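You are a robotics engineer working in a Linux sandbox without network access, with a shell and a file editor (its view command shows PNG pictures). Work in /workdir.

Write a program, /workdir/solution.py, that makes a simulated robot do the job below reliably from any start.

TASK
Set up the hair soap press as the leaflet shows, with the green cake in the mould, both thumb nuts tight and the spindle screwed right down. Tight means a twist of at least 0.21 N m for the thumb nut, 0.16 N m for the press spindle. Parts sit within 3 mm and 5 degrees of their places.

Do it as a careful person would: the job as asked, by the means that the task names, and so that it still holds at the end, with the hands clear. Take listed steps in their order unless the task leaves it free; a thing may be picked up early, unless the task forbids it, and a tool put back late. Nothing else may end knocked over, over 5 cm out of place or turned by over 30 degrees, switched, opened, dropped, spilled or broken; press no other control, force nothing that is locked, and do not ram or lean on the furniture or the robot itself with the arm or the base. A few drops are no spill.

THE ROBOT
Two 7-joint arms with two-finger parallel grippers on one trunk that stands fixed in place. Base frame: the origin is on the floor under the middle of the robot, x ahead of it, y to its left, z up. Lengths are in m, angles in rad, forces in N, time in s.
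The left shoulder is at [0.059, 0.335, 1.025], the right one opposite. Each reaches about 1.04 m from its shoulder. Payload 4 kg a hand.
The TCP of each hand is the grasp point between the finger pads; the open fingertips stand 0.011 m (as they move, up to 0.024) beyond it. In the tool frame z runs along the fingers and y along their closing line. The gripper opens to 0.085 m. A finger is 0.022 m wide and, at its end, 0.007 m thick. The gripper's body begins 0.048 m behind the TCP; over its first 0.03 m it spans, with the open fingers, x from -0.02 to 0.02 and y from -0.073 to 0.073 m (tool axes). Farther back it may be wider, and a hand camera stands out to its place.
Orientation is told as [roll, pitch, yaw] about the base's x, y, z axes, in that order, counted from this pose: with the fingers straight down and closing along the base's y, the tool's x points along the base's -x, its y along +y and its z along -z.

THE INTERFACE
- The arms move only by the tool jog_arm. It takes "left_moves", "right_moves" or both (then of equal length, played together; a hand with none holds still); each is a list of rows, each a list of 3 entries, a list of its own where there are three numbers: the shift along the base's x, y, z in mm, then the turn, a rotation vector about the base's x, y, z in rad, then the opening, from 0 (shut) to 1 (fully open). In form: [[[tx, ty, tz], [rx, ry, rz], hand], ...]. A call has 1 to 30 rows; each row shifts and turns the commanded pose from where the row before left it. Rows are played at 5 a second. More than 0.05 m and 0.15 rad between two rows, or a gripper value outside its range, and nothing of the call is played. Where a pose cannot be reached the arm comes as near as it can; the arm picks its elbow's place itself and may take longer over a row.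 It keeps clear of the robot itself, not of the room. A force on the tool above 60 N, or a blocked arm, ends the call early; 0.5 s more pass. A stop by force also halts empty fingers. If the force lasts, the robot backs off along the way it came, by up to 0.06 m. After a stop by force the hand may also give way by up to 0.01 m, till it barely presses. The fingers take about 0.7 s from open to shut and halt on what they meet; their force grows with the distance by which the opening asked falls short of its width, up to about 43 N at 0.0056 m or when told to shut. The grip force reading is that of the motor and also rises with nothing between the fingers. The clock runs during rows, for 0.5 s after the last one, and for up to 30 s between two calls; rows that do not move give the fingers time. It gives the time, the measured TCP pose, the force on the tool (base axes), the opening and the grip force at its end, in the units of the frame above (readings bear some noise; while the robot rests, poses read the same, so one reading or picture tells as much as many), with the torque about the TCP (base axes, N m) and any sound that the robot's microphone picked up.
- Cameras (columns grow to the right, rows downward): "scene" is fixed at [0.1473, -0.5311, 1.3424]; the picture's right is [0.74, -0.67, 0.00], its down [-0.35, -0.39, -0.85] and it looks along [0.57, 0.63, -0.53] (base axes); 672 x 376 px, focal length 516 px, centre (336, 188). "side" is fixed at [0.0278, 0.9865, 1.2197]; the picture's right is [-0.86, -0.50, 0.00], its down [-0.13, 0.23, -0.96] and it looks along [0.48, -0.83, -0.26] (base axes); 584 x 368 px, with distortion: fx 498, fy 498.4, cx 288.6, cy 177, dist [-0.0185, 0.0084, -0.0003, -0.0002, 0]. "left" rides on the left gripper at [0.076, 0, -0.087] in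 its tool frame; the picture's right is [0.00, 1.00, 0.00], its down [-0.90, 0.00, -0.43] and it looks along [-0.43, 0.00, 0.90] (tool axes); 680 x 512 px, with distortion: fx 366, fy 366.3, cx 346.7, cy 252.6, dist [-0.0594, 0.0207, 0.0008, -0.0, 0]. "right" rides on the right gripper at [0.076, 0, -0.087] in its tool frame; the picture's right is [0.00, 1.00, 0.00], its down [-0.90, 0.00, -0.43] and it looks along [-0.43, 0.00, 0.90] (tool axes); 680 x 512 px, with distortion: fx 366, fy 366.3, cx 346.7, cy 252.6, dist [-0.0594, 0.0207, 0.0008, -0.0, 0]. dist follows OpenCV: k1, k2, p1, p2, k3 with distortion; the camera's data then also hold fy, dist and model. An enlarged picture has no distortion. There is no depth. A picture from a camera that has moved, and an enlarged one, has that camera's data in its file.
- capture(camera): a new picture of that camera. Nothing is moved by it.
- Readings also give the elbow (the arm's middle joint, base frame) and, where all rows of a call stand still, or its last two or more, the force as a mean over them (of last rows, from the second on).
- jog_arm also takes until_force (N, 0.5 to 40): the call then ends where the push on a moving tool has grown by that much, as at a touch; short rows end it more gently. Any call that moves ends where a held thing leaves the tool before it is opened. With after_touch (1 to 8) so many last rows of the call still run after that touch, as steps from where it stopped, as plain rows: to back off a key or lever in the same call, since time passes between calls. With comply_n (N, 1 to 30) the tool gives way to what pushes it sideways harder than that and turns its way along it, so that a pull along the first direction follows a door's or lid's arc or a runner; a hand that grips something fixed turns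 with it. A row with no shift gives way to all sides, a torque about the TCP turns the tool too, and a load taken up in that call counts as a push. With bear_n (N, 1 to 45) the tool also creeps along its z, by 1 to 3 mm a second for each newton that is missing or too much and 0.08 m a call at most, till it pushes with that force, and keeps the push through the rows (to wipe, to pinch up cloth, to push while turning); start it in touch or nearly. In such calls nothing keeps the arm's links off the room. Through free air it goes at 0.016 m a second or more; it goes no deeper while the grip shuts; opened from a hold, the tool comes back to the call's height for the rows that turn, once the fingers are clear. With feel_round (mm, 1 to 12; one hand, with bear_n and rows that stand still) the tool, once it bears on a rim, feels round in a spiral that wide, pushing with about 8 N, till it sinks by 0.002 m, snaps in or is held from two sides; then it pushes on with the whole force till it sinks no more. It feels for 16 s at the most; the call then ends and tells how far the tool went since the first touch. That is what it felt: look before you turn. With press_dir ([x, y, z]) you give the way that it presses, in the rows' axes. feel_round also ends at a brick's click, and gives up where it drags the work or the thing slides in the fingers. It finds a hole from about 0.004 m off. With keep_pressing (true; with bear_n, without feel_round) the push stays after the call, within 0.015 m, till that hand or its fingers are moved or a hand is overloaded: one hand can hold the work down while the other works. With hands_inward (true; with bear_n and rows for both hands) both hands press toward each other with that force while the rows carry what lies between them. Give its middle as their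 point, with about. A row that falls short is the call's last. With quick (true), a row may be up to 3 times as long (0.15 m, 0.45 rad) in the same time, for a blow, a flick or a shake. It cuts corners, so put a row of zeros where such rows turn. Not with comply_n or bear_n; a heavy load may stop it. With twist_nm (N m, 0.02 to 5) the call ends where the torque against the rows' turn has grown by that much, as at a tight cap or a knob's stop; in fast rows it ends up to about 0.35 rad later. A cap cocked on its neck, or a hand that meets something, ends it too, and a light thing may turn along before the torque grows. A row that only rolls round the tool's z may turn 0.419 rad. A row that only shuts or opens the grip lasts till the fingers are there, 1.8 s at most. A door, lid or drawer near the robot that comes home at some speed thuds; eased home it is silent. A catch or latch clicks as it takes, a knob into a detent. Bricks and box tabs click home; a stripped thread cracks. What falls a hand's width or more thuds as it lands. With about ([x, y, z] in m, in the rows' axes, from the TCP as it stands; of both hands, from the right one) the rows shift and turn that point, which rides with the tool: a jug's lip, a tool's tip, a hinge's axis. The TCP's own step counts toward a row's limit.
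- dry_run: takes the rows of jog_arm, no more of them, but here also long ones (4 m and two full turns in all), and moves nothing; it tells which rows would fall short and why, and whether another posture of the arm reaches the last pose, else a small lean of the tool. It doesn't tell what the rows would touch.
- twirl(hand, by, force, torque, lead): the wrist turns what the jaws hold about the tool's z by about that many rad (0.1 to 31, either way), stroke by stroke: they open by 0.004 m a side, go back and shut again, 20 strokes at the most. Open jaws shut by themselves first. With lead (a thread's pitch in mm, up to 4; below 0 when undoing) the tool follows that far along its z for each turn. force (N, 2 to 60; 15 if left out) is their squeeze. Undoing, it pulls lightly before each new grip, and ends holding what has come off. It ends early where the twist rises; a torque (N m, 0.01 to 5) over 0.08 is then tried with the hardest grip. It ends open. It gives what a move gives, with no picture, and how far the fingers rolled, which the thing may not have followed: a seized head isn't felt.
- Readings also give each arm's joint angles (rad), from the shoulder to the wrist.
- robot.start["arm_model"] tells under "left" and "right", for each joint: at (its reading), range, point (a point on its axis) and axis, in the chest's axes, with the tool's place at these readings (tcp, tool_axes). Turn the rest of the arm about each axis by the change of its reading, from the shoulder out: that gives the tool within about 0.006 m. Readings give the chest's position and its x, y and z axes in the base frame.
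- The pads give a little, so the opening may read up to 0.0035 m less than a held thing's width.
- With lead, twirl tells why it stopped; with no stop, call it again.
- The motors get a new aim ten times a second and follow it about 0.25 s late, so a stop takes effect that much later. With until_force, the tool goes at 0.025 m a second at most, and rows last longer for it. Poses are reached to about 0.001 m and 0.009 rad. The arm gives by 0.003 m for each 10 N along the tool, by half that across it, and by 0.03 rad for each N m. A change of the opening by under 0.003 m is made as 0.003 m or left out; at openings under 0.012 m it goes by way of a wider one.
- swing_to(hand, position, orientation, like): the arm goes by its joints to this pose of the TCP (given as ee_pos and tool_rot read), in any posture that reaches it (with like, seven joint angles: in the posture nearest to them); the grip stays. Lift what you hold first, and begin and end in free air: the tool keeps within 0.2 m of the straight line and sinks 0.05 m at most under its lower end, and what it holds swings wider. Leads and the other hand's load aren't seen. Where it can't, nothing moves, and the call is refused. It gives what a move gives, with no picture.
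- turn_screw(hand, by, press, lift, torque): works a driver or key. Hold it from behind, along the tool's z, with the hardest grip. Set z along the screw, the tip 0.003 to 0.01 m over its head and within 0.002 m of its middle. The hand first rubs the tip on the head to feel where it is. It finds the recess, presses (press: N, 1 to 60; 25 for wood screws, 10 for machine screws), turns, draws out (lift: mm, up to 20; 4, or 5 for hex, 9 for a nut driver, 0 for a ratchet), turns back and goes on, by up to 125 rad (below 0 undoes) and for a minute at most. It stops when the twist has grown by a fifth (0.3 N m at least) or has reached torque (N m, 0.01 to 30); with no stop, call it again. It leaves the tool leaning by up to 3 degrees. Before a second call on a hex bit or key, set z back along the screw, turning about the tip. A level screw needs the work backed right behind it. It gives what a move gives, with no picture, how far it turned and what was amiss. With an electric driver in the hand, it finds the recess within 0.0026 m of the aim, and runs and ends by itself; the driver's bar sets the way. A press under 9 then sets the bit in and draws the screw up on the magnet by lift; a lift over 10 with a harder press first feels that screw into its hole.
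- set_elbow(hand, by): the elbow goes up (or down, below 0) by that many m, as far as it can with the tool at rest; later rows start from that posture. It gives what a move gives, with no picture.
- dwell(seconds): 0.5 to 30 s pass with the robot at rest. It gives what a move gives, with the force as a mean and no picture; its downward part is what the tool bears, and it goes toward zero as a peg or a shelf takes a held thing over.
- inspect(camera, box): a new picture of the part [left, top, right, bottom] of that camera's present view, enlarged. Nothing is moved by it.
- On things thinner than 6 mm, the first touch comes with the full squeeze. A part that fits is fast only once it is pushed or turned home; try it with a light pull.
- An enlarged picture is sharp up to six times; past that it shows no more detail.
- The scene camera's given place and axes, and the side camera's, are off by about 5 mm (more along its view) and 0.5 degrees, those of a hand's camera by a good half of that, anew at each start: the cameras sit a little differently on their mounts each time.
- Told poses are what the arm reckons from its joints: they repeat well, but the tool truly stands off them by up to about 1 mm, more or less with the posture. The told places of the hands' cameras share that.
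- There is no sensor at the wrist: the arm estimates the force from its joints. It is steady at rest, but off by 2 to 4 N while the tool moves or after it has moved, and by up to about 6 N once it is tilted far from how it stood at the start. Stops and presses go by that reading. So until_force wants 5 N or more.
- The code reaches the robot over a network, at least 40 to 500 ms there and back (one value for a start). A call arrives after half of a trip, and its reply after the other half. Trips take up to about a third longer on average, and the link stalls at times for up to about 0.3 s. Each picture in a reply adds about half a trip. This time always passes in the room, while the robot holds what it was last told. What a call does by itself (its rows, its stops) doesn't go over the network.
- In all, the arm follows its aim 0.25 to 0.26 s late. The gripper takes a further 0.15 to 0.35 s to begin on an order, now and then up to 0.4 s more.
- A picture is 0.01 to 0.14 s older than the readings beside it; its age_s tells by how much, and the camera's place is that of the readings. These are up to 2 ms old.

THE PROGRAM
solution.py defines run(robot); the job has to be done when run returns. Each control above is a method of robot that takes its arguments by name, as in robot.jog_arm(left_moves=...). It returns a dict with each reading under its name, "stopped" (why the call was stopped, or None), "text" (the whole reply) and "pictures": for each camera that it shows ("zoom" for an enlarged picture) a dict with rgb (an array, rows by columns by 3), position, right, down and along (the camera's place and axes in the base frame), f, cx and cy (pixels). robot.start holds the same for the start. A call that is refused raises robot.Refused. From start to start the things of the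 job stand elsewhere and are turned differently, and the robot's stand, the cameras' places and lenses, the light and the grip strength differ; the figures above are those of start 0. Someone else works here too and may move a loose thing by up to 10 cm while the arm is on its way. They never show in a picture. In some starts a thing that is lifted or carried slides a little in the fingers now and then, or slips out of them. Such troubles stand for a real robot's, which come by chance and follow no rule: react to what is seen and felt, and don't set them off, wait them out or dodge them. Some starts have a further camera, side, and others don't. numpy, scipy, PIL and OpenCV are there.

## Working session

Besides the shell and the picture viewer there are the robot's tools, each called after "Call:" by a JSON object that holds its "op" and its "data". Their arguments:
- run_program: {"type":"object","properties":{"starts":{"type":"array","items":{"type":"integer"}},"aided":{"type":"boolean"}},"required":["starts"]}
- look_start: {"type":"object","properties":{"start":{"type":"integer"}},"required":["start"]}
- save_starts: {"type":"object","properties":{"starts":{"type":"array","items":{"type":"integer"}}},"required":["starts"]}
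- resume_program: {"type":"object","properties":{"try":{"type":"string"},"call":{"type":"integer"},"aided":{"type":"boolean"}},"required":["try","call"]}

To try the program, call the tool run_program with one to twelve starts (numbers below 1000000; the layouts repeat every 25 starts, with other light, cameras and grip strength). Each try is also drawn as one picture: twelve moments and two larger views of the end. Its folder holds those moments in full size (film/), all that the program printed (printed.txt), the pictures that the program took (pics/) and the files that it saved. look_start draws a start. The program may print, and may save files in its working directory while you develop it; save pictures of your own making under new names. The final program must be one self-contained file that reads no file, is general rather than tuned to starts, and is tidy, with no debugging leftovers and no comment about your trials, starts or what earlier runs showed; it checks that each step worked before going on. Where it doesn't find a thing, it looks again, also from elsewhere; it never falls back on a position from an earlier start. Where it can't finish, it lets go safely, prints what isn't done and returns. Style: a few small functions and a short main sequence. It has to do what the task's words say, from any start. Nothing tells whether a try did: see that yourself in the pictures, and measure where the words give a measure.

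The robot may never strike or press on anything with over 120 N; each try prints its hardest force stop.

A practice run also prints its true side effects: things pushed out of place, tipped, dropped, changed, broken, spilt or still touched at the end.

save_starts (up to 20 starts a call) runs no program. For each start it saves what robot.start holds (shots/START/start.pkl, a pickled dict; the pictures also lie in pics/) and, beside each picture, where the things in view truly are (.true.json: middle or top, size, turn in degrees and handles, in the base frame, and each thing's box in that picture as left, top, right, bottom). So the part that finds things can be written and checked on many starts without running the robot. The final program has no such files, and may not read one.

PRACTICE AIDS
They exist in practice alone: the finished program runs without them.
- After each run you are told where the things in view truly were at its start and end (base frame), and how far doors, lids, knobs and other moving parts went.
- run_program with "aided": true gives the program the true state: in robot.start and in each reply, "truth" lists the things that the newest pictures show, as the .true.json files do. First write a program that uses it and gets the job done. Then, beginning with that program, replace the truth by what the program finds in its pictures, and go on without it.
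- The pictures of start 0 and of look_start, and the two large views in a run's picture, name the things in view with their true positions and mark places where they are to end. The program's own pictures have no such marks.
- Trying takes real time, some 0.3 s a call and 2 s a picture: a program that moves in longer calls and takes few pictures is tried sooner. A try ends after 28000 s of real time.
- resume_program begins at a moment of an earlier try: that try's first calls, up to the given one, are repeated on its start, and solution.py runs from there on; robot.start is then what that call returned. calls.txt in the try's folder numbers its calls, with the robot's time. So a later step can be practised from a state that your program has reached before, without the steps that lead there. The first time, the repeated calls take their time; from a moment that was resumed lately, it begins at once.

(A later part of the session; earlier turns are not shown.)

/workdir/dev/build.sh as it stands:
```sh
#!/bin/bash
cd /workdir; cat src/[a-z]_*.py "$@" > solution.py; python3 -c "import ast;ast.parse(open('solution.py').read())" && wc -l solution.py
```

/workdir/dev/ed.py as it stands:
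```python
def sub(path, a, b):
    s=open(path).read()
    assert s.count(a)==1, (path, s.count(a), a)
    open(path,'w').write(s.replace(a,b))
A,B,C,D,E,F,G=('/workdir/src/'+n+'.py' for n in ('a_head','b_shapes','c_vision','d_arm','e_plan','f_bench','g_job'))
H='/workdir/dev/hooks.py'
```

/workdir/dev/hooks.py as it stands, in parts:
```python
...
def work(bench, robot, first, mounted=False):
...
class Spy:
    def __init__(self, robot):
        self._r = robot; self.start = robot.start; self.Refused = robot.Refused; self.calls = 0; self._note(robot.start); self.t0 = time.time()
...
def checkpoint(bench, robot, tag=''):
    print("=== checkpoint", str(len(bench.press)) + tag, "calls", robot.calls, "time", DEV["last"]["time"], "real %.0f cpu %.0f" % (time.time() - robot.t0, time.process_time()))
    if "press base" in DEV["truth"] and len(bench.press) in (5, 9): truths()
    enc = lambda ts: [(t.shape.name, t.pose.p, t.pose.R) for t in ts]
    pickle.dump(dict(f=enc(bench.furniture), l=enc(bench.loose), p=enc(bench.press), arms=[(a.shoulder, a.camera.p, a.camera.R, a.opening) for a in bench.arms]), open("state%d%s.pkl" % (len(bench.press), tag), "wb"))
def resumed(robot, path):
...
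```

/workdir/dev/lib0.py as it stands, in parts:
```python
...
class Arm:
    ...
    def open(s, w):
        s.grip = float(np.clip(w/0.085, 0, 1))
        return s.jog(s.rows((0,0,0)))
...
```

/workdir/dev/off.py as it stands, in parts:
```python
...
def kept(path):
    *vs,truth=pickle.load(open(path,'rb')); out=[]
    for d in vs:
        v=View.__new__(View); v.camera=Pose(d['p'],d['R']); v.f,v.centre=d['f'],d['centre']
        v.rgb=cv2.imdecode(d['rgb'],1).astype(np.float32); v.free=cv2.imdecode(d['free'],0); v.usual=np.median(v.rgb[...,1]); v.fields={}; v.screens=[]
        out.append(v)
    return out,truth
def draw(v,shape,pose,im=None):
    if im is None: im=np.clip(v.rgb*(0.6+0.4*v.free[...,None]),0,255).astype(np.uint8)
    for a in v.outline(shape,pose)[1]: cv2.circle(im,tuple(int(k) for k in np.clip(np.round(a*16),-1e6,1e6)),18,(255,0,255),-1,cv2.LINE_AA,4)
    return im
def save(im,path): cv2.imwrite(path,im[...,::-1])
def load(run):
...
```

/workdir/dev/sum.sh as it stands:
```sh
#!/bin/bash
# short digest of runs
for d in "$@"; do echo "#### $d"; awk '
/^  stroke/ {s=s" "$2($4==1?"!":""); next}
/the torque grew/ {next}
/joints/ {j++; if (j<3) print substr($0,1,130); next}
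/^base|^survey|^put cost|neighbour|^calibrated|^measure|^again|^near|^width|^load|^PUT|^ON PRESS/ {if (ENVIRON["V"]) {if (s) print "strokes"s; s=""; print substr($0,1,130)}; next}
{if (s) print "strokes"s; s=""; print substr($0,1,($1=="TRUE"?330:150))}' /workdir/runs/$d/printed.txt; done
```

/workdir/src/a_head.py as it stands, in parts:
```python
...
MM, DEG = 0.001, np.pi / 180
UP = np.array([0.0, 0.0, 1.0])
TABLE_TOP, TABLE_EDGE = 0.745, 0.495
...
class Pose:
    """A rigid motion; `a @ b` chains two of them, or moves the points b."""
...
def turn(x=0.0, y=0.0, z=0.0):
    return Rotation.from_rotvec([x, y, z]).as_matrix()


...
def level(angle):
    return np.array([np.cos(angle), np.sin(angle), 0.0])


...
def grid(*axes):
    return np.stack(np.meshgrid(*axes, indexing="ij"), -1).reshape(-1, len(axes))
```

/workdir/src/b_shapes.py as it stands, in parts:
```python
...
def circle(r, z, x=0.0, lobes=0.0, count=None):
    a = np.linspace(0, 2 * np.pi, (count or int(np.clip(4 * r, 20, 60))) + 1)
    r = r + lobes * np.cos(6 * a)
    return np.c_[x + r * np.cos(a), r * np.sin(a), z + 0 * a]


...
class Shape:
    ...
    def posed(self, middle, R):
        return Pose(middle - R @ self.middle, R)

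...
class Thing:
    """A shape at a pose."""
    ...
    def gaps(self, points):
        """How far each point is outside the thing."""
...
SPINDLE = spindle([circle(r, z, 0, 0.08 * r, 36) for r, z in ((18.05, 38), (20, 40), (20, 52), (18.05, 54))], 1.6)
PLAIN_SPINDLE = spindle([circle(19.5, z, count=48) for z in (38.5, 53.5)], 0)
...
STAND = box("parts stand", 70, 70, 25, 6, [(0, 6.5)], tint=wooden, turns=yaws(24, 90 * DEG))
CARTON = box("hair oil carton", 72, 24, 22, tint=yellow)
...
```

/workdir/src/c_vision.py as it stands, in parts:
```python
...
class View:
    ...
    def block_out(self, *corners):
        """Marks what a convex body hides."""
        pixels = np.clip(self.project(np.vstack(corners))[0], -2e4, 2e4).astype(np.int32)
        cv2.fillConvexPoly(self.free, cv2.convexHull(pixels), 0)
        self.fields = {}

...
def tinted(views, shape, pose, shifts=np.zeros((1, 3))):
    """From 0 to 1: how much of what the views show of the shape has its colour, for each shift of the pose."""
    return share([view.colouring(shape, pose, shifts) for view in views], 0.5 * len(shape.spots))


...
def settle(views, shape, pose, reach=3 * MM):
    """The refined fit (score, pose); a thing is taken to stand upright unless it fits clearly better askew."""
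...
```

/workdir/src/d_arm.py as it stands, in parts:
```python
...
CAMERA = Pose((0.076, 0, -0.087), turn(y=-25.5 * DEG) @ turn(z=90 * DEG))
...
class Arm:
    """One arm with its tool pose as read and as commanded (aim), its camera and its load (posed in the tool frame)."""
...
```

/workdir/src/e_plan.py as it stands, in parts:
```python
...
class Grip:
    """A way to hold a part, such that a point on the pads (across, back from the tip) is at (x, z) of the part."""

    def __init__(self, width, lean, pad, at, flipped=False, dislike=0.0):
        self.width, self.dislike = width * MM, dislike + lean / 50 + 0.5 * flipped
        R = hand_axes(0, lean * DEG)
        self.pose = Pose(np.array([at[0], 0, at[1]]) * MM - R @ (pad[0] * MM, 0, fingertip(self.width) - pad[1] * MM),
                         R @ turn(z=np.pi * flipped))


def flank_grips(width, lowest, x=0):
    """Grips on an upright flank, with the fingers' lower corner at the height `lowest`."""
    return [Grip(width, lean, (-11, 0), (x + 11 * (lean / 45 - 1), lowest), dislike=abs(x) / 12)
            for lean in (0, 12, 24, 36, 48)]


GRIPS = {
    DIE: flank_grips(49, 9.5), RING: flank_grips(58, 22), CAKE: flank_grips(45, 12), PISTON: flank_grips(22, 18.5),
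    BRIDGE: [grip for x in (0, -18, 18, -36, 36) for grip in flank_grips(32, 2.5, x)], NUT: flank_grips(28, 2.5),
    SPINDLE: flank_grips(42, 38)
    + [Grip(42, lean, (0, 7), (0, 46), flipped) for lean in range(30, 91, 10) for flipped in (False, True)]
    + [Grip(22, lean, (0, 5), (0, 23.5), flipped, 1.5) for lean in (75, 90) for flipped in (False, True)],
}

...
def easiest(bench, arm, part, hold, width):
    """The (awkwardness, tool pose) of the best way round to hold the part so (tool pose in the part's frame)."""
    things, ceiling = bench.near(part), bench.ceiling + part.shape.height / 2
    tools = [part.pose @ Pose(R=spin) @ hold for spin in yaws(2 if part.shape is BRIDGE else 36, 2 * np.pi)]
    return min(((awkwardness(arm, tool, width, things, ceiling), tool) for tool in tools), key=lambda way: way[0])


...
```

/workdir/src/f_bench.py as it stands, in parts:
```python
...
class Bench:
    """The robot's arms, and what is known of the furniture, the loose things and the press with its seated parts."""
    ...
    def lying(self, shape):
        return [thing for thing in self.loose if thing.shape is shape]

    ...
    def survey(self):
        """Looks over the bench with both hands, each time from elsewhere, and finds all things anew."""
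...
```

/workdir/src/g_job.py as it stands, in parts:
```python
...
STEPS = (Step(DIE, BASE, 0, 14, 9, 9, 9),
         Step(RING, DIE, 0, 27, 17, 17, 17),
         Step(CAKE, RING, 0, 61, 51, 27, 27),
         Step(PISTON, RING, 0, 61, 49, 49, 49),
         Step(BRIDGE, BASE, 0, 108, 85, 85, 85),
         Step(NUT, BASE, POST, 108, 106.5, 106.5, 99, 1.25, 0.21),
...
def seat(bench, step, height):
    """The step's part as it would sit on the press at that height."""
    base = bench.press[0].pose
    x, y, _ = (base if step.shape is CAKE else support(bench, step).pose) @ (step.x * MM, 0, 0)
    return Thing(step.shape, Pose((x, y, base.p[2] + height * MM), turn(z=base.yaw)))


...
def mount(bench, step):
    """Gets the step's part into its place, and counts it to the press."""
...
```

```bash
cd /workdir/dev; cat > t21.py <<'EOF'
from off import *
import multiprocessing as mp
cv2.setNumThreads(1)
def one(path):
    views,truth=kept(path)
    for v in views: v.block_out(grid((0.3, TABLE_EDGE + 0.005), (-0.8, 0.8), [TABLE_TOP]))
    b=Bench.__new__(Bench); b.furniture,b.loose,b.press,b.surveys,b.gauge=[],[],[],0,None
    b.arms=[0,1]; it=iter(views); b.overview=lambda *a:next(it)
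    b.survey()
    enc = lambda ts: [(t.shape.name, t.pose.p, t.pose.R) for t in ts]
    return int(path.split('/')[-2][9:])-25, dict(f=enc(b.furniture),l=enc(b.loose),p=enc(b.press),truth=truth)
if __name__=='__main__':
    with mp.Pool(2) as p:
        d=dict(p.map(one,sorted(glob.glob('/workdir/runs/025_*/k000_survey.pkl'))))
    st=pickle.load(open('/workdir/runs/030_start0/state8.pkl','rb'))
    d[8]=pickle.load(open('/workdir/runs/028_start8/state1.pkl','rb'))
    pickle.dump(d,open('layouts.pkl','wb'))
    for k in sorted(d):
        print(k,[(n.split()[-1],np.round(p/MM).astype(int).tolist(),round(Pose(R=R).tilt/DEG),round(np.arctan2(-R[1,2],-R[0,2])/DEG)) for n,p,R in d[k]['l']+d[k]['p'] if n.split()[-1] in ('spindle','stand','carton','base')])
EOF
time python3 t21.py
```

```text
0 [('stand', [733, -156, 753], 0, 64), ('spindle', [709, -216, 767], 90, 109), ('carton', [759, -285, 744], 0, -179), ('base', [714, -5, 754], 0, 72)]
1 [('stand', [747, -206, 754], 0, 97), ('spindle', [710, -166, 758], 64, 44), ('carton', [760, -334, 744], 0, 146), ('base', [714, -28, 755], 0, 98)]
2 [('stand', [739, -145, 754], 0, -132), ('spindle', [651, -196, 775], 90, -175), ('carton', [759, -285, 744], 0, 158), ('base', [740, 11, 754], 0, 49)]
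3 [('stand', [725, -161, 753], 0, -171), ('spindle', [771, -254, 749], 66, 9), ('carton', [758, -291, 746], 0, 173), ('base', [707, 20, 755], 0, 62)]
4 [('stand', [743, -43, 753], 0, -150), ('spindle', [763, -121, 775], 90, -23), ('carton', [758, -185, 745], 0, 102), ('base', [719, 137, 754], 0, 32)]
5 [('stand', [732, -91, 753], 0, -99), ('spindle', [772, -181, 773], 90, -47), ('carton', [758, -235, 741], 0, 49), ('base', [706, 88, 754], 0, -39)]
6 [('stand', [729, -207, 754], 0, -84), ('spindle', [689, -194, 758], 65, 4), ('carton', [758, -334, 746], 0, 156), ('base', [708, -27, 755], 0, -11)]
7 [('stand', [719, -154, 754], 0, 36), ('spindle', [659, -108, 775], 89, 87), ('carton', [759, -284, 743], 0, -5), ('base', [702, 26, 755], 0, 46)]
8 [('stand', [840, -41, 748], 0, -176), ('spindle', [775, -287, 765], 61, -37), ('carton', [759, -386, 744], 0, 160), ('base', [718, -65, 753], 0, -60)]
9 [('stand', [738, -159, 755], 0, 127), ('spindle', [829, -177, 776], 90, 50), ('carton', [759, -284, 743], 0, 159), ('base', [729, 88, 756], 0, -18)]
10 [('stand', [739, -246, 754], 0, -141), ('spindle', [739, -246, 761], 0, -60), ('carton', [759, -384, 745], 0, 164), ('base', [746, -80, 753], 0, -103)]
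11 [('stand', [746, -137, 752], 0, 108), ('spindle', [793, -242, 747], 65, 19), ('carton', [758, -291, 743], 0, 165), ('base', [732, 44, 754], 0, 32)]
12 [('stand', [740, -249, 752], 0, 116), ('spindle', [746, -249, 761], 0, 130), ('carton', [759, -385, 744], 0, 137), ('base', [736, -96, 754], 0, -66)]
real	3m49.791s
user	7m22.628s
sys	0m4.700s
```

```bash
cd /workdir/dev; cat > lay.py <<'EOF'
from off import *
L=pickle.load(open('/workdir/dev/layouts.pkl','rb'))
S={s.name:s for s in list(globals().values()) if isinstance(s,Shape) and s is not PLAIN_SPINDLE}
dec=lambda ts:[Thing(S[n],Pose(p,R)) for n,p,R in ts]
def mkbench(k,done=0):
    b=Bench.__new__(Bench); d=L[k]
    b.furniture,b.loose,b.press=dec(d['f']),dec(d['l']),dec(d['p'])[:1]; b.failures=Counter(); b.surveys=1; b.gauge=b.way=None
    b.arms=[]
    for side,s in zip(('left','right'),L[8]['arms']):
        a=Arm.__new__(Arm); a.side=side; a.sign=1 if side=='left' else -1; a.shoulder=s[0]; a.load=None; a.camera=CAMERA; b.arms.append(a)
    for step in STEPS[:done]:
        b.press.append(seat(b,step,step.ends))
        if b.lying(step.shape): b.loose.remove(b.lying(step.shape)[0])
    return b
def cost_of(b,part,seated):
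    ways=[]
    for arm,grip in product(b.arms,GRIPS[part.shape]):
        t,tool=easiest(b,arm,part,grip.pose,grip.width)
        if t<np.inf:
            s=easiest(b,arm,seated,grip.pose,grip.width)[0]
            ways.append((t+s+grip.dislike,t,s,arm.side[0],GRIPS[part.shape].index(grip),round(180-tool.tilt/DEG)))
    return sorted(ways)
EOF
cat > t22.py <<'EOF'
from lay import *
import multiprocessing as mp
def one(k):
    b=mkbench(k,7); step=STEPS[7]; part=b.lying(SPINDLE)[0]; p0=part.pose; rng=np.random.default_rng(k); out='%d: '%k
    t0=time.process_time()
    for i in range(4):
        part.pose=SPINDLE.posed(p0@SPINDLE.middle+rng.normal(0,0.001,3)*(i>0),turn(*rng.normal(0,2*DEG,3)*(i>0))@p0.R)
        w=cost_of(b,part,seat(b,step,step.let_go)); ok=[x for x in w if x[0]<np.inf]
        out+=' | n%d/%d '%(len(ok),len(w))+(' %.1f(%.1f+%.1f) %s g%d l%d'%ok[0] if ok else 'NONE')
    return out+' %.1fs'%((time.process_time()-t0)/4)
if __name__=='__main__':
    with mp.Pool(2) as p:
        for o in p.imap(one,sorted(L)): print(o,flush=True)
EOF
time python3 t22.py
```

```text
0:  | n16/16  1.4(0.4+0.0) r g9 l43 | n16/16  1.5(0.3+0.0) r g11 l32 | n14/14  1.7(0.3+0.0) r g13 l25 | n15/15  1.7(0.3+0.0) r g13 l29 3.3s
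1:  | n19/20  1.6(1.1+0.0) r g2 l41 | n19/20  1.6(1.1+0.0) r g2 l42 | n20/21  1.6(1.2+0.0) r g2 l42 | n21/22  1.6(1.1+0.0) r g2 l39 6.1s
2:  | n2/2  2.5(0.7+0.0) r g17 l31 | n2/2  2.4(0.6+0.0) r g17 l30 | n2/2  2.0(0.2+0.0) r g17 l31 | n3/3  2.1(0.3+0.0) r g17 l31 0.7s
3:  | n1/1  4.5(2.0+0.8) r g12 l21 | n0/0 NONE | n0/0 NONE | n0/0 NONE 0.5s
4:  | n8/8  2.9(1.3+0.0) r g15 l34 | n6/6  3.1(1.3+0.0) r g17 l33 | n4/4  4.2(1.2+0.0) r g19 l42 | n8/8  2.8(1.1+0.0) r g15 l33 1.5s
5:  | n4/4  3.8(0.8+0.0) r g19 l41 | n4/4  3.8(0.8+0.0) r g19 l33 | n4/4  3.8(0.8+0.0) r g19 l40 | n4/4  3.8(0.8+0.0) r g19 l33 1.1s
6:  | n18/20  1.4(0.9+0.0) l g2 l43 | n23/25  1.4(0.9+0.0) l g2 l42 | n18/20  1.3(0.8+0.0) l g2 l40 | n17/19  1.5(1.0+0.0) l g2 l41 5.5s
7:  | n14/14  2.0(0.2+0.0) l g17 l25 | n14/14  2.0(0.2+0.0) l g17 l25 | n16/16  2.4(0.6+0.0) l g17 l28 | n8/8  3.5(0.2+0.0) l g21 l28 3.5s
8:  | n26/29  0.2(0.0+0.0) r g1 l72 | n25/28  0.2(0.0+0.0) r g1 l68 | n26/29  0.2(0.0+0.0) r g1 l72 | n26/29  0.3(0.1+0.0) r g1 l76 7.7s
9:  | n4/4  4.2(1.2+0.0) r g19 l22 | n4/4  4.2(1.2+0.0) r g19 l26 | n4/4  4.2(1.2+0.0) r g19 l23 | n4/4  4.1(1.1+0.0) r g19 l25 1.0s
10:  | n23/24  0.4(0.0+0.2) r g1 l12 | n23/24  0.4(0.0+0.2) r g1 l13 | n23/23  0.4(0.0+0.2) r g1 l11 | n25/26  0.4(0.0+0.2) r g1 l13 8.9s
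11:  | n3/3  3.0(0.4+0.9) r g12 l26 | n2/2  2.4(0.0+0.9) r g10 l21 | n2/2  2.6(0.1+0.9) r g12 l25 | n1/1  2.6(0.0+0.9) r g12 l20 0.7s
12:  | n22/22  0.2(0.0+0.0) r g1 l12 | n22/23  0.2(0.0+0.0) r g1 l12 | n23/23  0.2(0.0+0.0) r g1 l11 | n23/24  0.2(0.0+0.0) r g1 l13 9.4s
real	1m54.853s
user	3m20.310s
sys	0m0.068s
```

```bash
cd /workdir/dev; cat > syn.py <<'EOF'
from lay import *
def surf(shape):
    pts=[]
    for x,r,f,t,l in shape.barrels:
        pts+=[circle((r+l)/MM,z/MM,count=24)*MM for z in (f,t)]
    return np.vstack(pts)
SP=surf(SPINDLE)
def synth(seed):
    rng=np.random.default_rng(seed); k=int(rng.choice([0,1,2,3,4,5,6,7,9,10,11,12]))
    b=mkbench(k,7); part=b.lying(SPINDLE)[0]; stand=b.lying(STAND)[0]; others=[t for t in b.loose+b.press+b.furniture[2:] if t is not part]
    board=b.furniture[0]
    while True:
        tilt=rng.choice([66,90]); R=turn(z=rng.uniform(0,2*np.pi))@turn(y=tilt*DEG)
        m=stand.middle+level(rng.uniform(0,2*np.pi))*rng.uniform(0.06,0.13); 
        def put(m):
            P=SPINDLE.posed(np.r_[m[:2],0.8],R); pts=P@SP
            floor=np.where(board.gaps(np.c_[pts[:,:2],np.full(len(pts),0.749)])<0,0.754,0.745)
            return P+UP*(floor-pts[:,2]).max()
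        gap=lambda m:min(t.gaps(put(m)@SP).min() for t in others)
        if gap(m)<0 or m[0]>0.83: continue
        if rng.random()<0.6:
            d=np.cross(R[:,2],UP); d*=rng.choice([-1,1])/norm(d)
            for i in range(60):
                if gap(m+d*0.001)<0: break
                m=m+d*0.001
            else: continue
        part.pose=put(m); return b,part,k,gap(m)
EOF
cat > t23.py <<'EOF'
from syn import *
import multiprocessing as mp
N0=len(GRIPS[SPINDLE])
GRIPS[SPINDLE]+= [Grip(42, lean, (0, 3), (0, 46), flipped, 2) for lean in range(30, 91, 15) for flipped in (False, True)]
N1=len(GRIPS[SPINDLE])
GRIPS[SPINDLE]+= [Grip(42, lean, (0, -2), (0, 46), flipped, 4) for lean in range(45, 136, 15) for flipped in (False, True)]
def one(seed):
    if seed<0:
        k=-seed; b=mkbench(k,7); part=b.lying(SPINDLE)[0]; g=0
    else: b,part,k,g=synth(seed)
    step=STEPS[7]; w=cost_of(b,part,seat(b,step,step.let_go))
    out='%3d L%2d %s tilt %d head %4d gap %2.0f'%(seed,k,np.round(part.middle/MM).astype(int),part.pose.tilt/DEG+.5,np.arctan2(-part.pose.R[1,2],-part.pose.R[0,2])/DEG,g/MM)
    for lo,hi in ((0,N0),(N0,N1),(N1,99)):
        ww=[x for x in w if lo<=x[4]<hi]; ok=[x for x in ww if x[0]<np.inf]
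        out+=' | n%d/%d '%(len(ok),len(ww))+('%.1f g%d'%(ok[0][0],ok[0][4]) if ok else 'NONE')
    return out
if __name__=='__main__':
    with mp.Pool(2) as p:
        R=list(p.imap(one,[-3,-11,-2,-9,-4,-5]+list(range(100))))
    for o in R[:6]: print(o)
    for o in R[6:]:
        if o.split('|')[1].strip().split('/')[0] in ('n0','n1'): print(o)
EOF
time python3 t23.py
```

```text
 -3 L 3 [ 730 -260  768] tilt 66 head    8 gap  0 | n1/1 4.5 g12 | n5/5 4.5 g28 | n4/4 6.3 g34
-11 L11 [ 753 -255  766] tilt 65 head   19 gap  0 | n3/3 3.0 g12 | n6/6 4.3 g26 | n8/8 6.2 g33
 -2 L 2 [ 697 -192  775] tilt 90 head -174 gap  0 | n2/2 2.5 g17 | n1/1 3.8 g31 | n2/6 5.8 g39
 -9 L 9 [ 800 -212  776] tilt 90 head   49 gap  0 | n4/4 4.2 g19 | n5/5 4.3 g25 | n4/4 6.3 g33
 -4 L 4 [ 721 -103  775] tilt 90 head  -22 gap  0 | n8/8 2.9 g15 | n10/10 4.2 g27 | n11/12 5.9 g33
 -5 L 5 [ 740 -147  773] tilt 90 head  -46 gap  0 | n4/4 3.8 g19 | n2/2 4.9 g31 | n8/11 6.3 g37
  0 L11 [ 806 -121  776] tilt 90 head  -82 gap  1 | n0/0 NONE | n0/0 NONE | n0/0 NONE
  1 L 5 [782 -55 777] tilt 66 head  -16 gap  0 | n0/0 NONE | n0/0 NONE | n0/0 NONE
 12 L 7 [746 -86 777] tilt 66 head  160 gap  0 | n0/0 NONE | n0/0 NONE | n2/2 7.2 g37
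 19 L 7 [710 -89 777] tilt 66 head  153 gap  1 | n0/0 NONE | n0/0 NONE | n0/0 NONE
 20 L11 [715 -79 776] tilt 90 head -178 gap  1 | n1/1 3.3 g21 | n0/0 NONE | n0/3 NONE
 27 L 0 [793 -99 776] tilt 90 head  -67 gap  6 | n1/1 5.4 g22 | n0/0 NONE | n0/0 NONE
 38 L 2 [ 794 -253  768] tilt 66 head -165 gap  0 | n1/1 2.9 g15 | n2/2 3.8 g31 | n3/3 5.8 g39
 58 L 6 [ 706 -143  776] tilt 90 head -129 gap  1 | n0/0 NONE | n0/0 NONE | n2/8 6.2 g41
 70 L 7 [735 -96 776] tilt 90 head  -15 gap  1 | n0/0 NONE | n0/0 NONE | n0/0 NONE
 72 L12 [ 748 -182  776] tilt 90 head -177 gap  4 | n1/1 3.7 g21 | n0/0 NONE | n0/0 NONE
 73 L10 [ 783 -303  776] tilt 90 head -168 gap  2 | n0/0 NONE | n0/0 NONE | n1/3 6.2 g41
 77 L 0 [ 735 -242  767] tilt 90 head  -39 gap  0 | n1/1 3.4 g4 | n9/9 4.2 g25 | n9/9 5.9 g33
 95 L 5 [792   6 777] tilt 66 head   -8 gap  8 | n1/1 3.6 g12 | n2/2 5.0 g28 | n2/2 6.2 g35
 97 L 1 [ 827 -181  776] tilt 90 head -168 gap  2 | n0/0 NONE | n0/0 NONE | n0/2 NONE
 98 L 4 [836   8 776] tilt 90 head  126 gap  0 | n1/1 4.2 g21 | n0/0 NONE | n6/6 8.0 g37
real	6m27.191s
user	12m36.524s
sys	0m0.162s
```

```bash
cd /workdir/dev; cat > t24.py <<'EOF'
from syn import *
import multiprocessing as mp
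G=GRIPS[SPINDLE]; marks=[0,len(G)]
G+= [Grip(42, lean, (0, 3), (0, 46), flipped, 2) for lean in range(30, 136, 15) for flipped in (False, True)]; marks.append(len(G))
G+= [Grip(42, lean, (0, -2), (0, 46), flipped, 4) for lean in range(15, 136, 15) for flipped in (False, True)]; marks.append(len(G))
for roll in (90,-90):
    g=Grip(17,90,(0,3),(-15,46),False,2); g.pose=g.pose@Pose(R=turn(z=roll*DEG)); G.append(g)
marks.append(len(G))
G+= [Grip(22, lean, (0, 2), (0, 21), flipped, 1.5) for lean in (60,75, 90,105,120,135) for flipped in (False, True)]; marks.append(len(G))
def one(seed):
    if seed<0:
        k=-seed; b=mkbench(k,7); part=b.lying(SPINDLE)[0]; g=0
    else: b,part,k,g=synth(seed)
    step=STEPS[7]; w=cost_of(b,part,seat(b,step,step.let_go))
    out='%3d L%2d %s tilt %d head %4d'%(seed,k,np.round(part.middle/MM).astype(int),part.pose.tilt/DEG+.5,np.arctan2(-part.pose.R[1,2],-part.pose.R[0,2])/DEG)
    out+=' gaps '+' '.join('%s%.0f'%(t.shape.name.split()[-1][:2],t.gaps(part.pose@SP).min()/MM) for t in b.loose+b.press[:1]+b.furniture[2:] if t is not part and t.gaps(part.pose@SP).min()<0.03)
    for lo,hi in zip(marks,marks[1:]):
        ww=[x for x in w if lo<=x[4]<hi]; ok=[x for x in ww if x[0]<np.inf]
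        out+=' | %d/%d '%(len(ok),len(ww))+('%.1f'%(ok[0][0]) if ok else '')
    return out
if __name__=='__main__':
    with mp.Pool(2) as p:
        for o in p.imap(one,[-3,-11,-2,-9,-4,-5,0,1,12,19,20,27,38,58,70,72,73,77,95,97,98]): print(o)
EOF
time python3 t24.py
```

```text
 -3 L 3 [ 730 -260  768] tilt 66 head    8 gaps ca-0 | 1/1 4.5 | 5/5 4.5 | 11/11 6.0 | 0/0  | 1/1 6.2
-11 L11 [ 753 -255  766] tilt 65 head   19 gaps ca2 | 3/3 3.0 | 6/6 4.3 | 11/12 6.0 | 0/0  | 1/1 5.1
 -2 L 2 [ 697 -192  775] tilt 90 head -174 gaps st2 | 2/2 2.5 | 2/6 3.8 | 2/6 5.8 | 2/2 4.3 | 3/12 3.4
 -9 L 9 [ 800 -212  776] tilt 90 head   49 gaps st11 le23 | 4/4 4.2 | 5/5 4.3 | 5/5 6.3 | 3/3 4.0 | 6/6 3.9
 -4 L 4 [ 721 -103  775] tilt 90 head  -22 gaps st3 | 8/8 2.9 | 11/12 4.2 | 13/14 5.9 | 2/2 4.2 | 7/9 3.8
 -5 L 5 [ 740 -147  773] tilt 90 head  -46 gaps st3 | 4/4 3.8 | 3/6 4.9 | 8/11 6.3 | 1/1 4.1 | 7/11 3.4
  0 L11 [ 806 -121  776] tilt 90 head  -82 gaps st1 le26 | 0/0  | 0/0  | 0/0  | 3/3 4.0 | 2/8 6.3
  1 L 5 [782 -55 777] tilt 66 head  -16 gaps st0 le22 | 0/0  | 0/0  | 0/0  | 0/0  | 2/2 6.4
 12 L 7 [746 -86 777] tilt 66 head  160 gaps st12 ba0 | 0/0  | 0/0  | 2/2 7.2 | 4/4 4.0 | 0/0 
 19 L 7 [710 -89 777] tilt 66 head  153 gaps st8 ba1 | 0/0  | 0/0  | 0/0  | 4/4 4.0 | 0/0 
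 20 L11 [715 -79 776] tilt 90 head -178 gaps st1 ba10 | 1/1 3.3 | 0/0  | 0/3  | 2/2 4.2 | 1/12 3.4
 27 L 0 [793 -99 776] tilt 90 head  -67 gaps st11 ba6 | 1/1 5.4 | 0/0  | 0/0  | 0/0  | 1/5 5.5
 38 L 2 [ 794 -253  768] tilt 66 head -165 gaps ca0 | 1/1 2.9 | 2/2 3.8 | 3/3 5.8 | 3/3 4.4 | 0/0 
 58 L 6 [ 706 -143  776] tilt 90 head -129 gaps st1 ba6 | 0/0  | 1/2 5.8 | 2/8 6.2 | 0/0  | 2/6 5.5
 70 L 7 [735 -96 776] tilt 90 head  -15 gaps st1 ba8 | 0/0  | 0/0  | 0/0  | 2/2 4.2 | 0/0 
 72 L12 [ 748 -182  776] tilt 90 head -177 gaps st11 ba4 | 1/1 3.7 | 0/0  | 0/0  | 2/2 5.0 | 1/6 3.7
 73 L10 [ 783 -303  776] tilt 90 head -168 gaps st2 | 0/0  | 1/3 4.6 | 1/3 6.2 | 0/0  | 0/3 
 77 L 0 [ 735 -242  767] tilt 90 head  -39 gaps st30 ca0 | 1/1 3.4 | 9/9 4.2 | 11/11 5.9 | 2/2 4.1 | 4/4 4.2
 95 L 5 [792   6 777] tilt 66 head   -8 gaps ba14 le8 | 1/1 3.6 | 2/2 5.0 | 2/2 6.2 | 0/0  | 0/0 
 97 L 1 [ 827 -181  776] tilt 90 head -168 gaps st2 le23 | 0/0  | 0/2  | 0/2  | 0/0  | 0/3 
 98 L 4 [836   8 776] tilt 90 head  126 gaps le0 | 1/1 4.2 | 0/0  | 6/6 8.0 | 1/1 3.9 | 1/1 3.8
real	0m37.891s
user	1m14.506s
sys	0m0.102s
```

```bash
cd /workdir/dev; cat > p2.py <<'EOF'
from ed import *
sub(E, '''    def __init__(self, width, lean, pad, at, flipped=False, dislike=0.0):
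        self.width, self.dislike = width * MM, dislike + lean / 50 + 0.5 * flipped
''','''    def __init__(self, width, lean, pad, at, roll=0, dislike=0.0):
        self.width, self.dislike = width * MM, dislike + lean / 50 + abs(roll) / 360
''')
sub(E, 'R @ turn(z=np.pi * flipped))', 'R @ turn(z=roll * DEG))')
sub(E, '''    SPINDLE: flank_grips(42, 38)
    + [Grip(42, lean, (0, 7), (0, 46), flipped) for lean in range(30, 91, 10) for flipped in (False, True)]
    + [Grip(22, lean, (0, 5), (0, 23.5), flipped, 1.5) for lean in (75, 90) for flipped in (False, True)],
''','''    SPINDLE: flank_grips(42, 38)  # a lying one is taken by the knob's flank, by the collar or by the knob's faces
    + [Grip(42, lean, (0, depth), (0, 46), roll, (7 - depth) / 2)
       for depth, lean, roll in product((7, 3), range(30, 91, 10), (0, 180))]
    + [Grip(22, lean, (0, 5), (0, 23), roll, 1.5) for lean, roll in product((75, 90), (0, 180))]
    + [Grip(16, 90, (0, 3), (-14, 46), roll, 2) for roll in (90, -90)],
''')
EOF
PYTHONPATH=. python3 p2.py
cat > r4.py <<'EOF'

_run = run
def run(robot):
    if robot.start["time"] < 1:
        return _run(robot)
    GRIPS[SPINDLE] = GRIPS[SPINDLE][:5] + GRIPS[SPINDLE][19:33]
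    bench, robot = resumed(robot, "/workdir/runs/032_start3/state8.pkl")
    work(bench, robot, 7)
EOF
cd ..; dev/build.sh dev/hooks.py dev/r4.py
```

```text
1265 solution.py
```

Call:
{"op": "resume_program", "data": {"try": "032_start3", "call": 394, "aided": true}}

```text
start 3: the program ran to its end; ended at 1525 s after 162 calls; force stops 0; side effects: none; picture: runs/034_start3/film.png
truly, at the start (base frame, m): press base middle [0.706, 0.02, 0.808], turned -91.0 degrees; flower die middle [0.565, 0.211, 0.763], turned 158.0 degrees; mould ring middle [0.713, 0.175, 0.776], turned -91.0 degrees; soap cake middle [0.647, 0.216, 0.765], turned -2.0 degrees; press piston middle [0.751, 0.276, 0.769], turned -109.0 degrees; press bridge middle [0.548, 0.016, 0.761], turned -85.0 degrees; thumb nut middle [0.539, -0.137, 0.761], turned 124.0 degrees; thumb nut middle [0.657, -0.187, 0.761], turned 72.0 degrees; press spindle middle [0.747, -0.258, 0.759], turned -75.0 degrees; shampoo bar middle [0.638, -0.29, 0.755], turned -94.0 degrees; parts stand middle [0.724, -0.16, 0.766], turned -91.0 degrees; green mailer left inner wall middle [0.658, -0.401, 0.746], turned to 0.0 degrees (shut 90.0, open 0.0); hair oil carton middle [0.758, -0.291, 0.756], turned -84.0 degrees; green mailer left wall top middle [0.658, -0.435, 0.746], turned to 0.0 degrees (shut 90.0, open 0.0); green mailer left front ear middle [0.572, -0.48, 0.746], turned to -0.0 degrees (shut 90.0, open 0.0); green mailer left outer wall middle [0.658, -0.47, 0.746], turned to -0.0 degrees (shut 90.0, open 0.0)
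truly, at the end (base frame, m): press base middle [0.707, 0.02, 0.808], turned -91.0 degrees; flower die middle [0.707, 0.02, 0.772], turned 129.0 degrees; mould ring middle [0.707, 0.02, 0.793], turned -122.0 degrees; soap cake middle [0.706, 0.021, 0.792], turned -13.0 degrees; press piston middle [0.708, 0.019, 0.819], turned -119.0 degrees; press bridge middle [0.707, 0.02, 0.846], turned -91.0 degrees; thumb nut middle [0.708, 0.09, 0.86], turned 126.0 degrees; thumb nut middle [0.705, -0.05, 0.86], turned 59.0 degrees; press spindle middle [0.707, 0.02, 0.862], turned 63.0 degrees; green mailer left front ear middle [0.572, -0.48, 0.746], turned to -0.0 degrees (shut 90.0, open 0.0); green mailer front wall middle [0.57, -0.6, 0.746], turned to 0.0 degrees (shut 90.0, open 0.0); green mailer left outer wall middle [0.658, -0.47, 0.746], turned to -0.0 degrees (shut 90.0, open 0.0); green mailer left wall top middle [0.658, -0.435, 0.746], turned to 0.0 degrees (shut 90.0, open 0.0); green mailer left inner wall middle [0.658, -0.401, 0.746], turned to 0.0 degrees (shut 90.0, open 0.0); green mailer middle [0.658, -0.6, 0.746], turned -90.0 degrees; green mailer left back ear middle [0.745, -0.48, 0.746], turned to 0.0 degrees (shut 90.0, open 0.0)
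truly, parts that move: green mailer left inner wall turns from 90 (shut) to 0 (open) degrees: 0 at the start, 0 to 0 on the way, 0 at the end; green mailer left wall top turns from 90 (shut) to 0 (open) degrees: 0 at the start, 0 to 0 on the way, 0 at the end; green mailer left front ear turns from 90 (shut) to 0 (open) degrees: -0 at the start, -0 to -0 on the way, -0 at the end; green mailer left outer wall turns from 90 (shut) to 0 (open) degrees: -0 at the start, -0 to -0 on the way, -0 at the end; green mailer front wall turns from 90 (shut) to 0 (open) degrees: 0 at the start, 0 to 0 on the way, 0 at the end; green mailer left back ear turns from 90 (shut) to 0 (open) degrees: 0 at the start, 0 to 0 on the way, 0 at the end
 120 stop 0 at 0.36 z 8.8 [-1.4 -2.9  0.5]
  stroke 120 stop 0 at 0.36 z 8.2 [-2.1  0.  -0.1]
  stroke 120 stop 0 at 0.36 z 7.7 [-5.2  0.4  0.6]
  stroke 120 stop 0 at 0.36 z 7.1 [-2.   1.1 -0.8]
  stroke 120 stop 0 at 0.36 z 6.5 [-1.3  1.7 -1. ]
  stroke 120 stop 0 at 0.36 z 5.9 [-3.5 -0.3  0.6]
  stroke 120 stop 0 at 0.36 z 5.3 [-3.2  0.   1.8]
  stroke 120 stop 0 at 0.36 z 4.7 [-0.3 -2.  -1.2]
  stroke 120 stop 0 at 0.36 z 4.2 [-3.2 -1.4  0.2]
  stroke 120 stop 0 at 0.36 z 3.6 [-3.4  0.2  0.4]
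  stroke 120 stop 0 at 0.36 z 3.0 [-0.7 -3.1 -1.7]
  stroke 120 stop 0 at 0.36 z 2.4 [-1.  -2.8 -0.5]
  stroke 120 stop 0 at 0.36 z 1.8 [ 2.6 -1.7 -0.9]
  stroke 120 stop 0 at 0.36 z 1.2 [-0.9 -0.7 -0.3]
   [stop 129] stopped in row 17 (left hand): the torque grew by the amount asked; the commanded pose is now the measured one
  stroke 115 stop 1 at 0.36 z 0.7 [ 2.5 -1.3 -0.8]
   [stop 133] stopped in row 2 (left hand): the torque grew by the amount asked; the commanded pose is now the measured one
  stroke 2 stop 1 at 0.36 z 0.1 [ 0.4  0.4 -0.8]
   [stop 137] stopped in row 3 (left hand): the torque grew by the amount asked; the commanded pose is now the measured one
  stroke 8 stop 1 at 0.36 z 0.1 [0.  0.8 0.4]
   [stop 141] stopped in row 2 (left hand): the torque grew by the amount asked; the commanded pose is now the measured one
  stroke 1 stop 1 at 0.16 z 0.1 [ 0.   1.9 -0.4]
   [stop 145] stopped in row 2 (left hand): the torque grew by the amount asked; the commanded pose is now the measured one
  stroke 1 stop 1 at 0.16 z 0.1 [0.1 0.6 0. ]
   [stop 149] stopped in row 2 (left hand): the torque grew by the amount asked; the commanded pose is now the measured one
  stroke 0 stop 1 at 0.16 z 0.0 [ 1.   0.  -0.8]
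   [stop 153] stopped in row 2 (left hand): the torque grew by the amount asked; the commanded pose is now the measured one
  stroke 0 stop 1 at 0.16 z 0.0 [-1.   1.2  0.7]
base press base 0.50 [707  20 808] tilt 0.0 err [-0.  -0.3 -0.4] tilt 0 rel [0.2 0.1 0. ] yaw -0.02
ON PRESS press spindle 0.54 [707  20 862] tilt 0.0 err [0.3 0.1 0.3] tilt 0 rel [ 0.4 -0.3 81.5] yaw -55.63
=== checkpoint 9 calls 162 time 1524.6 real 451 cpu 45
TRUE {'base': [[0.0, 0.0, 0.0, 0]], 'die': [[0.0, 0.0, -36.0, 0]], 'ring': [[0.0, 0.0, -15.0, 0]], 'cake': [[-1.0, 1.0, -16.0, 0]], 'piston': [[1.0, -1.0, 11.0, 0]], 'bridge': [[0.0, 0.0, 38.0, 0]], 'nut': [[1.0, 70.0, 52.0, 0], [-2.0, -70.0, 52.0, 0]], 'spindle': [[0.0, 0.0, 54.0, 0]], 'board': [[64.0, -1.0, -59.0, 0]]}
```

```bash
cd /workdir; V=1 dev/sum.sh 034_start3 | head -30; cat > dev/r4.py <<'EOF'

_run = run
def run(robot):
    if robot.start["time"] < 1:
        return _run(robot)
    GRIPS[SPINDLE] = GRIPS[SPINDLE][:5] + GRIPS[SPINDLE][-2:]
    bench, robot = resumed(robot, "/workdir/runs/032_start4/state8.pkl")
    mount(bench, STEPS[7])
    checkpoint(bench, robot)
EOF
dev/build.sh dev/hooks.py dev/r4.py
```

```text
#### 034_start3
=== checkpoint 8 calls 0 time 1057.7 real 0 cpu 1
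Trouble: the press spindle was not found.
base press base 0.51 [706  20 808] tilt 0.0 err [ 0.2  0.1 -0.1] tilt 0 rel [-1.1  0.3 -0.4] yaw -0.09
ON PRESS press spindle 0.08 [716  17 886] tilt 6.4 err [-30.6 274.9 126.9] tilt 66 rel [ -1.2 -12.6 104.9] yaw -91.68
Trouble: the press spindle is not on the press.
survey press base 0.16 [707  20 807] tilt 0.0 err [ 1.5 -0.1 -0.9] tilt 0
survey parts stand 0.85 [ 725 -160  766] tilt 0.0 err [ 1.3 -0.3 -0.2] tilt 0
survey press spindle 0.46 [ 748 -259  759] tilt 65.6 err [ 1.1 -0.7 -0.1] tilt 66
survey shampoo bar 0.79 [ 639 -290  753] tilt 0.0 err [ 1.3 -0.2 -1.7] tilt 0
survey hair oil carton 0.70 [ 759 -292  755] tilt 0.0 err [ 1.5 -0.7 -1.1] tilt 0
measure press spindle 0.48 [ 748 -258  759] tilt 66.1 err [ 1.  -0.2 -0. ] tilt 66
  neighbour hair oil carton 0.76 [ 759 -292  753] tilt 0.0 err [ 1.5 -0.5 -2.6] tilt 0
plan press spindle cost 4.55 right grip 12 lean 60 [-11.55  -8.63   8.75]
base press base 0.49 [707  20 808] tilt 0.0 err [ 1.3  0.4 -0. ] tilt 0 rel [0.5 0.2 0.8] yaw -0.20
again 1.00 press spindle 0.39 [ 748 -258  759] tilt 66.1 err [ 0.9 -0.3 -0. ] tilt 66 rel [0.1 0.1 0.1] yaw 0.01
width 0.0424 tool error [-0.32 -0.3   0.08] grip 25.3
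put cost 0.88 [  59.99   -1.02 -118.52]
load load 0.54 shift [-0.03  0.17  0.08] tilt [ 0.1   0.33 -0.17] width 0.0424  TRUE [-0.53  0.93 -0.87] tilt 0 vs 0.4
put cost 0.89 [-31.22 -51.63 118.8 ]
   [42 joints right] [0.93 1.03 0.1  1.02 1.07 1.19 1.22] elbow [0.281, -0.0429, 1.2391]
   [43 joints right] [0.93 1.07 0.11 1.03 1.07 1.16 1.18] elbow [0.285, -0.037, 1.2271]
PUT False [-0.26 -0.26 -0.69] [-2.1 -0.1  1.6]
base press base 0.40 [707  20 808] tilt 0.0 err [ 1.2  0.4 -0.1] tilt 0 rel [ 0.   0.1 -0.1] yaw 0.02
ON PRESS press spindle 0.54 [708  20 872] tilt 0.0 err [0.6 0.4 0.2] tilt 0 rel [-0.  -0.4 91.1] yaw -59.72
=== checkpoint 9t calls 50 time 1202.0 real 132 cpu 34
TRUE {'base': [[0.0, 0.0, 0.0, 0]], 'die': [[1.0, 0.0, -36.0, 0]], 'ring': [[1.0, 0.0, -15.0, 0]], 'cake': [[0.0, 1.0, -16.0, 0]], 'piston': [[1.0, -1.0, 11.0, 0]], 'bridge': [[1.0, 0.0, 38.0, 0]], 'nut': [[2.0, 70.0, 52.0, 0], [-1.0, -70.0, 52.0, 0]], 'spindle': [[1.0, 0.0, 64.0, 0]], 'board': [[65.0, -1.0, -59.0, 0]]}
strokes left lean 12 [ 34.25 -85.75]
base press base 0.51 [707  20 808] tilt 0.0 err [ 1.1 -0.4 -0.4] tilt 0 rel [-0.8  0.1 -0.3] yaw -0.08
ON PRESS press spindle 0.55 [707  20 872] tilt 0.0 err [0.3 0.1 0.3] tilt 0 rel [ 0.5 -0.2 91.6] yaw -59.63
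1266 solution.py
```

Call:
{"op": "resume_program", "data": {"try": "032_start4", "call": 485, "aided": true}}

```text
start 4: the program ran to its end; ended at 1453 s after 87 calls; force stops 0; side effects: none; picture: runs/035_start4/film.png
truly, at the start (base frame, m): press base middle [0.718, 0.137, 0.808], turned -89.0 degrees; flower die middle [0.543, 0.358, 0.763], turned 19.0 degrees; mould ring middle [0.72, 0.292, 0.776], turned -89.0 degrees; soap cake middle [0.654, 0.39, 0.764], turned -166.0 degrees; press piston middle [0.743, 0.399, 0.767], turned -88.0 degrees; press bridge middle [0.594, 0.134, 0.761], turned -89.0 degrees; thumb nut middle [0.606, -0.006, 0.761], turned -52.0 degrees; thumb nut middle [0.667, -0.053, 0.761], turned -148.0 degrees; press spindle middle [0.737, -0.111, 0.775], turned -22.0 degrees; shampoo bar middle [0.638, -0.19, 0.755], turned -94.0 degrees; parts stand middle [0.742, -0.043, 0.766], turned -89.0 degrees; green mailer left inner wall middle [0.658, -0.301, 0.746], turned to 0.0 degrees (shut 90.0, open 0.0); hair oil carton middle [0.758, -0.185, 0.756], turned -94.0 degrees; green mailer left front ear middle [0.571, -0.38, 0.746], turned to -0.0 degrees (shut 90.0, open 0.0); green mailer left wall top middle [0.658, -0.335, 0.746], turned to 0.0 degrees (shut 90.0, open 0.0)
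truly, at the end (base frame, m): press base middle [0.718, 0.137, 0.808], turned -89.0 degrees; flower die middle [0.718, 0.136, 0.772], turned 16.0 degrees; mould ring middle [0.718, 0.136, 0.793], turned -115.0 degrees; soap cake middle [0.718, 0.136, 0.792], turned 172.0 degrees; press piston middle [0.718, 0.135, 0.819], turned -109.0 degrees; press bridge middle [0.719, 0.137, 0.846], turned -89.0 degrees; thumb nut middle [0.717, 0.207, 0.86], turned -66.0 degrees; thumb nut middle [0.719, 0.067, 0.86], turned -162.0 degrees; press spindle middle [0.719, 0.137, 0.872], turned -99.0 degrees; work board middle [0.783, 0.138, 0.749], turned -89.0 degrees; parts stand middle [0.742, -0.043, 0.766], turned -89.0 degrees; leaflet middle [0.947, 0.141, 0.887], turned -89.0 degrees; hair oil carton middle [0.758, -0.185, 0.756], turned -94.0 degrees; shampoo bar middle [0.638, -0.19, 0.755], turned -94.0 degrees
truly, parts that move: green mailer left inner wall turns from 90 (shut) to 0 (open) degrees: 0 at the start, 0 to 0 on the way, 0 at the end; green mailer left front ear turns from 90 (shut) to 0 (open) degrees: -0 at the start, -0 to -0 on the way, -0 at the end; green mailer left wall top turns from 90 (shut) to 0 (open) degrees: 0 at the start, 0 to 0 on the way, 0 at the end; green mailer left outer wall turns from 90 (shut) to 0 (open) degrees: -0 at the start, -0 to -0 on the way, -0 at the end; green mailer front wall turns from 90 (shut) to 0 (open) degrees: 0 at the start, 0 to 0 on the way, 0 at the end; green mailer right front ear turns from 90 (shut) to 0 (open) degrees: -0 at the start, -0 to -0 on the way, -0 at the end; green mailer right outer wall turns from 90 (shut) to 0 (open) degrees: -0 at the start, -0 to -0 on the way, -0 at the end; green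 mailer right wall top turns from 90 (shut) to 0 (open) degrees: 0 at the start, 0 to 0 on the way, 0 at the end
t 0
plan press spindle cost 4.45 right grip 5 lean 90 [12.88 -4.9  48.17]
base press base 0.45 [719 137 808] tilt 0.0 err [ 1.1 -0.4 -0.1] tilt 0 rel [ 0.6 -0.1 -0.1] yaw 0.15
again 0.88 press spindle 0.33 [ 737 -111  774] tilt 89.5 err [ 0.1  0.1 -1.2] tilt 90 rel [0.2 0.3 0.5] yaw 0.00
width 0.0159 tool error [-0.65  0.36 -0.14] grip 43.3
   [stop 38] stopped in row 5 (right hand): the held thing left the tool; the commanded pose is now the measured one
Trouble: the right arm was stopped on its way.
base press base 0.45 [719 137 808] tilt 0.0 err [ 0.7 -0.4 -0.2] tilt 0 rel [ 0.   0.4 -0.1] yaw 0.05
ON PRESS press spindle 0.08 [708 130 884] tilt 0.0 err [-31.2 240.9 116.2] tilt 62 rel [ -6.5  11.  103.2] yaw -71.93
Trouble: the press spindle is not on the press.
survey press base 0.17 [719 137 808] tilt 0.0 err [ 1.2  0.  -0.5] tilt 0
survey parts stand 0.76 [742 -44 767] tilt 0.0 err [-0.3 -0.7  0.7] tilt 0
survey press spindle 0.34 [ 739 -111  768] tilt 61.9 err [ 0.1 -0.3  0. ] tilt 62
survey shampoo bar 0.77 [ 638 -191  755] tilt 0.0 err [-0.3 -0.6 -0.5] tilt 0
survey hair oil carton 0.44 [714 167 763] tilt 0.0 err [-43.7 352.2   7.2] tilt 0
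measure press spindle 0.42 [ 740 -111  768] tilt 62.2 err [ 0.9  0.2 -0.1] tilt 62
  neighbour parts stand 0.77 [743 -44 766] tilt 0.0 err [ 0.7 -0.8 -0.2] tilt 0
plan press spindle cost 3.18 right grip 4 lean 48 [ 18.01 -27.33 117.84]
base press base 0.41 [719 136 808] tilt 0.0 err [ 0.9 -0.7  0. ] tilt 0 rel [-0.7  0.3  0.5] yaw 0.13
again 0.94 press spindle 0.59 [ 738 -111  768] tilt 62.2 err [-0.5 -0.4 -0.1] tilt 62 rel [2.2 1.5 1. ] yaw -1.77
width 0.0413 tool error [-0.09  0.93 -1.07] grip 42.7
put cost 0.00 [ 24.57 -41.24  -4.89]
load load 0.28 shift [ 0.2  -0.02  1.21] tilt [ 0.13 -0.19  0.14] width 0.0413  TRUE [ 0.12 -0.04  0.22] tilt 2 vs 0.3
put cost 0.00 [ 27.14 -39.81  -1.1 ]
PUT False [-0.15  0.04 -0.81] [1.8 0.4 4.5]
base press base 0.43 [719 137 807] tilt 0.0 err [ 0.8 -0.2 -0.6] tilt 0 rel [ 0.5  0.1 -0.7] yaw 0.14
ON PRESS press spindle 0.50 [719 137 872] tilt 0.0 err [ 0.3 -0.4 -0.2] tilt 0 rel [-0.2 -0.4 91.2] yaw -40.29
=== checkpoint 9 calls 87 time 1452.5 real 169 cpu 54
TRUE {'base': [[0.0, 0.0, 0.0, 0]], 'die': [[0.0, -1.0, -36.0, 0]], 'ring': [[0.0, -1.0, -15.0, 0]], 'cake': [[0.0, -1.0, -16.0, 0]], 'piston': [[0.0, -2.0, 11.0, 0]], 'bridge': [[1.0, 0.0, 38.0, 0]], 'nut': [[-1.0, 70.0, 52.0, 0], [1.0, -70.0, 52.0, 0]], 'spindle': [[1.0, 0.0, 64.0, 0]], 'board': [[65.0, 1.0, -59.0, 0]]}
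```

```bash
cd /workdir; ls runs/035_start4 | head -30; cat > dev/t25.py <<'EOF'
from off import *
views,truth=kept(glob.glob('/workdir/runs/035_start4/k*_survey.pkl')[0])
t=truth['hair oil carton'][0]; P=Pose(np.array(t['centre'])-UP*0.011,turn(z=(t['yaw']+90)*DEG))
print(settle(views,CARTON,P)[0], tinted(views,CARTON,P))
ims=[]
for v in views:
    im=draw(v,CARTON,P); ims.append(cv2.resize(im,None,fx=.6,fy=.6,interpolation=cv2.INTER_AREA))
save(np.vstack([np.hstack(ims[:2]),np.hstack(ims[2:])]),'/tmp/a.png')
EOF
cd dev; python3 t25.py
```

```text
calls.txt
film
film.png
k000_press.pkl
k002_survey.pkl
k003_measure.pkl
k004_press.pkl
k006_again.pkl
k007_press.pkl
k009_survey.pkl
k010_measure.pkl
k011_press.pkl
k013_again.pkl
k014_load.pkl
k016_press.pkl
pics
printed.txt
solution.py
state9.pkl
v001_spindle.jpg
v005_spindle.jpg
v008_spindle.jpg
v012_spindle.jpg
v015_spindle.jpg
v017_spindle.jpg
0.31730357347908666 [0.08]
```

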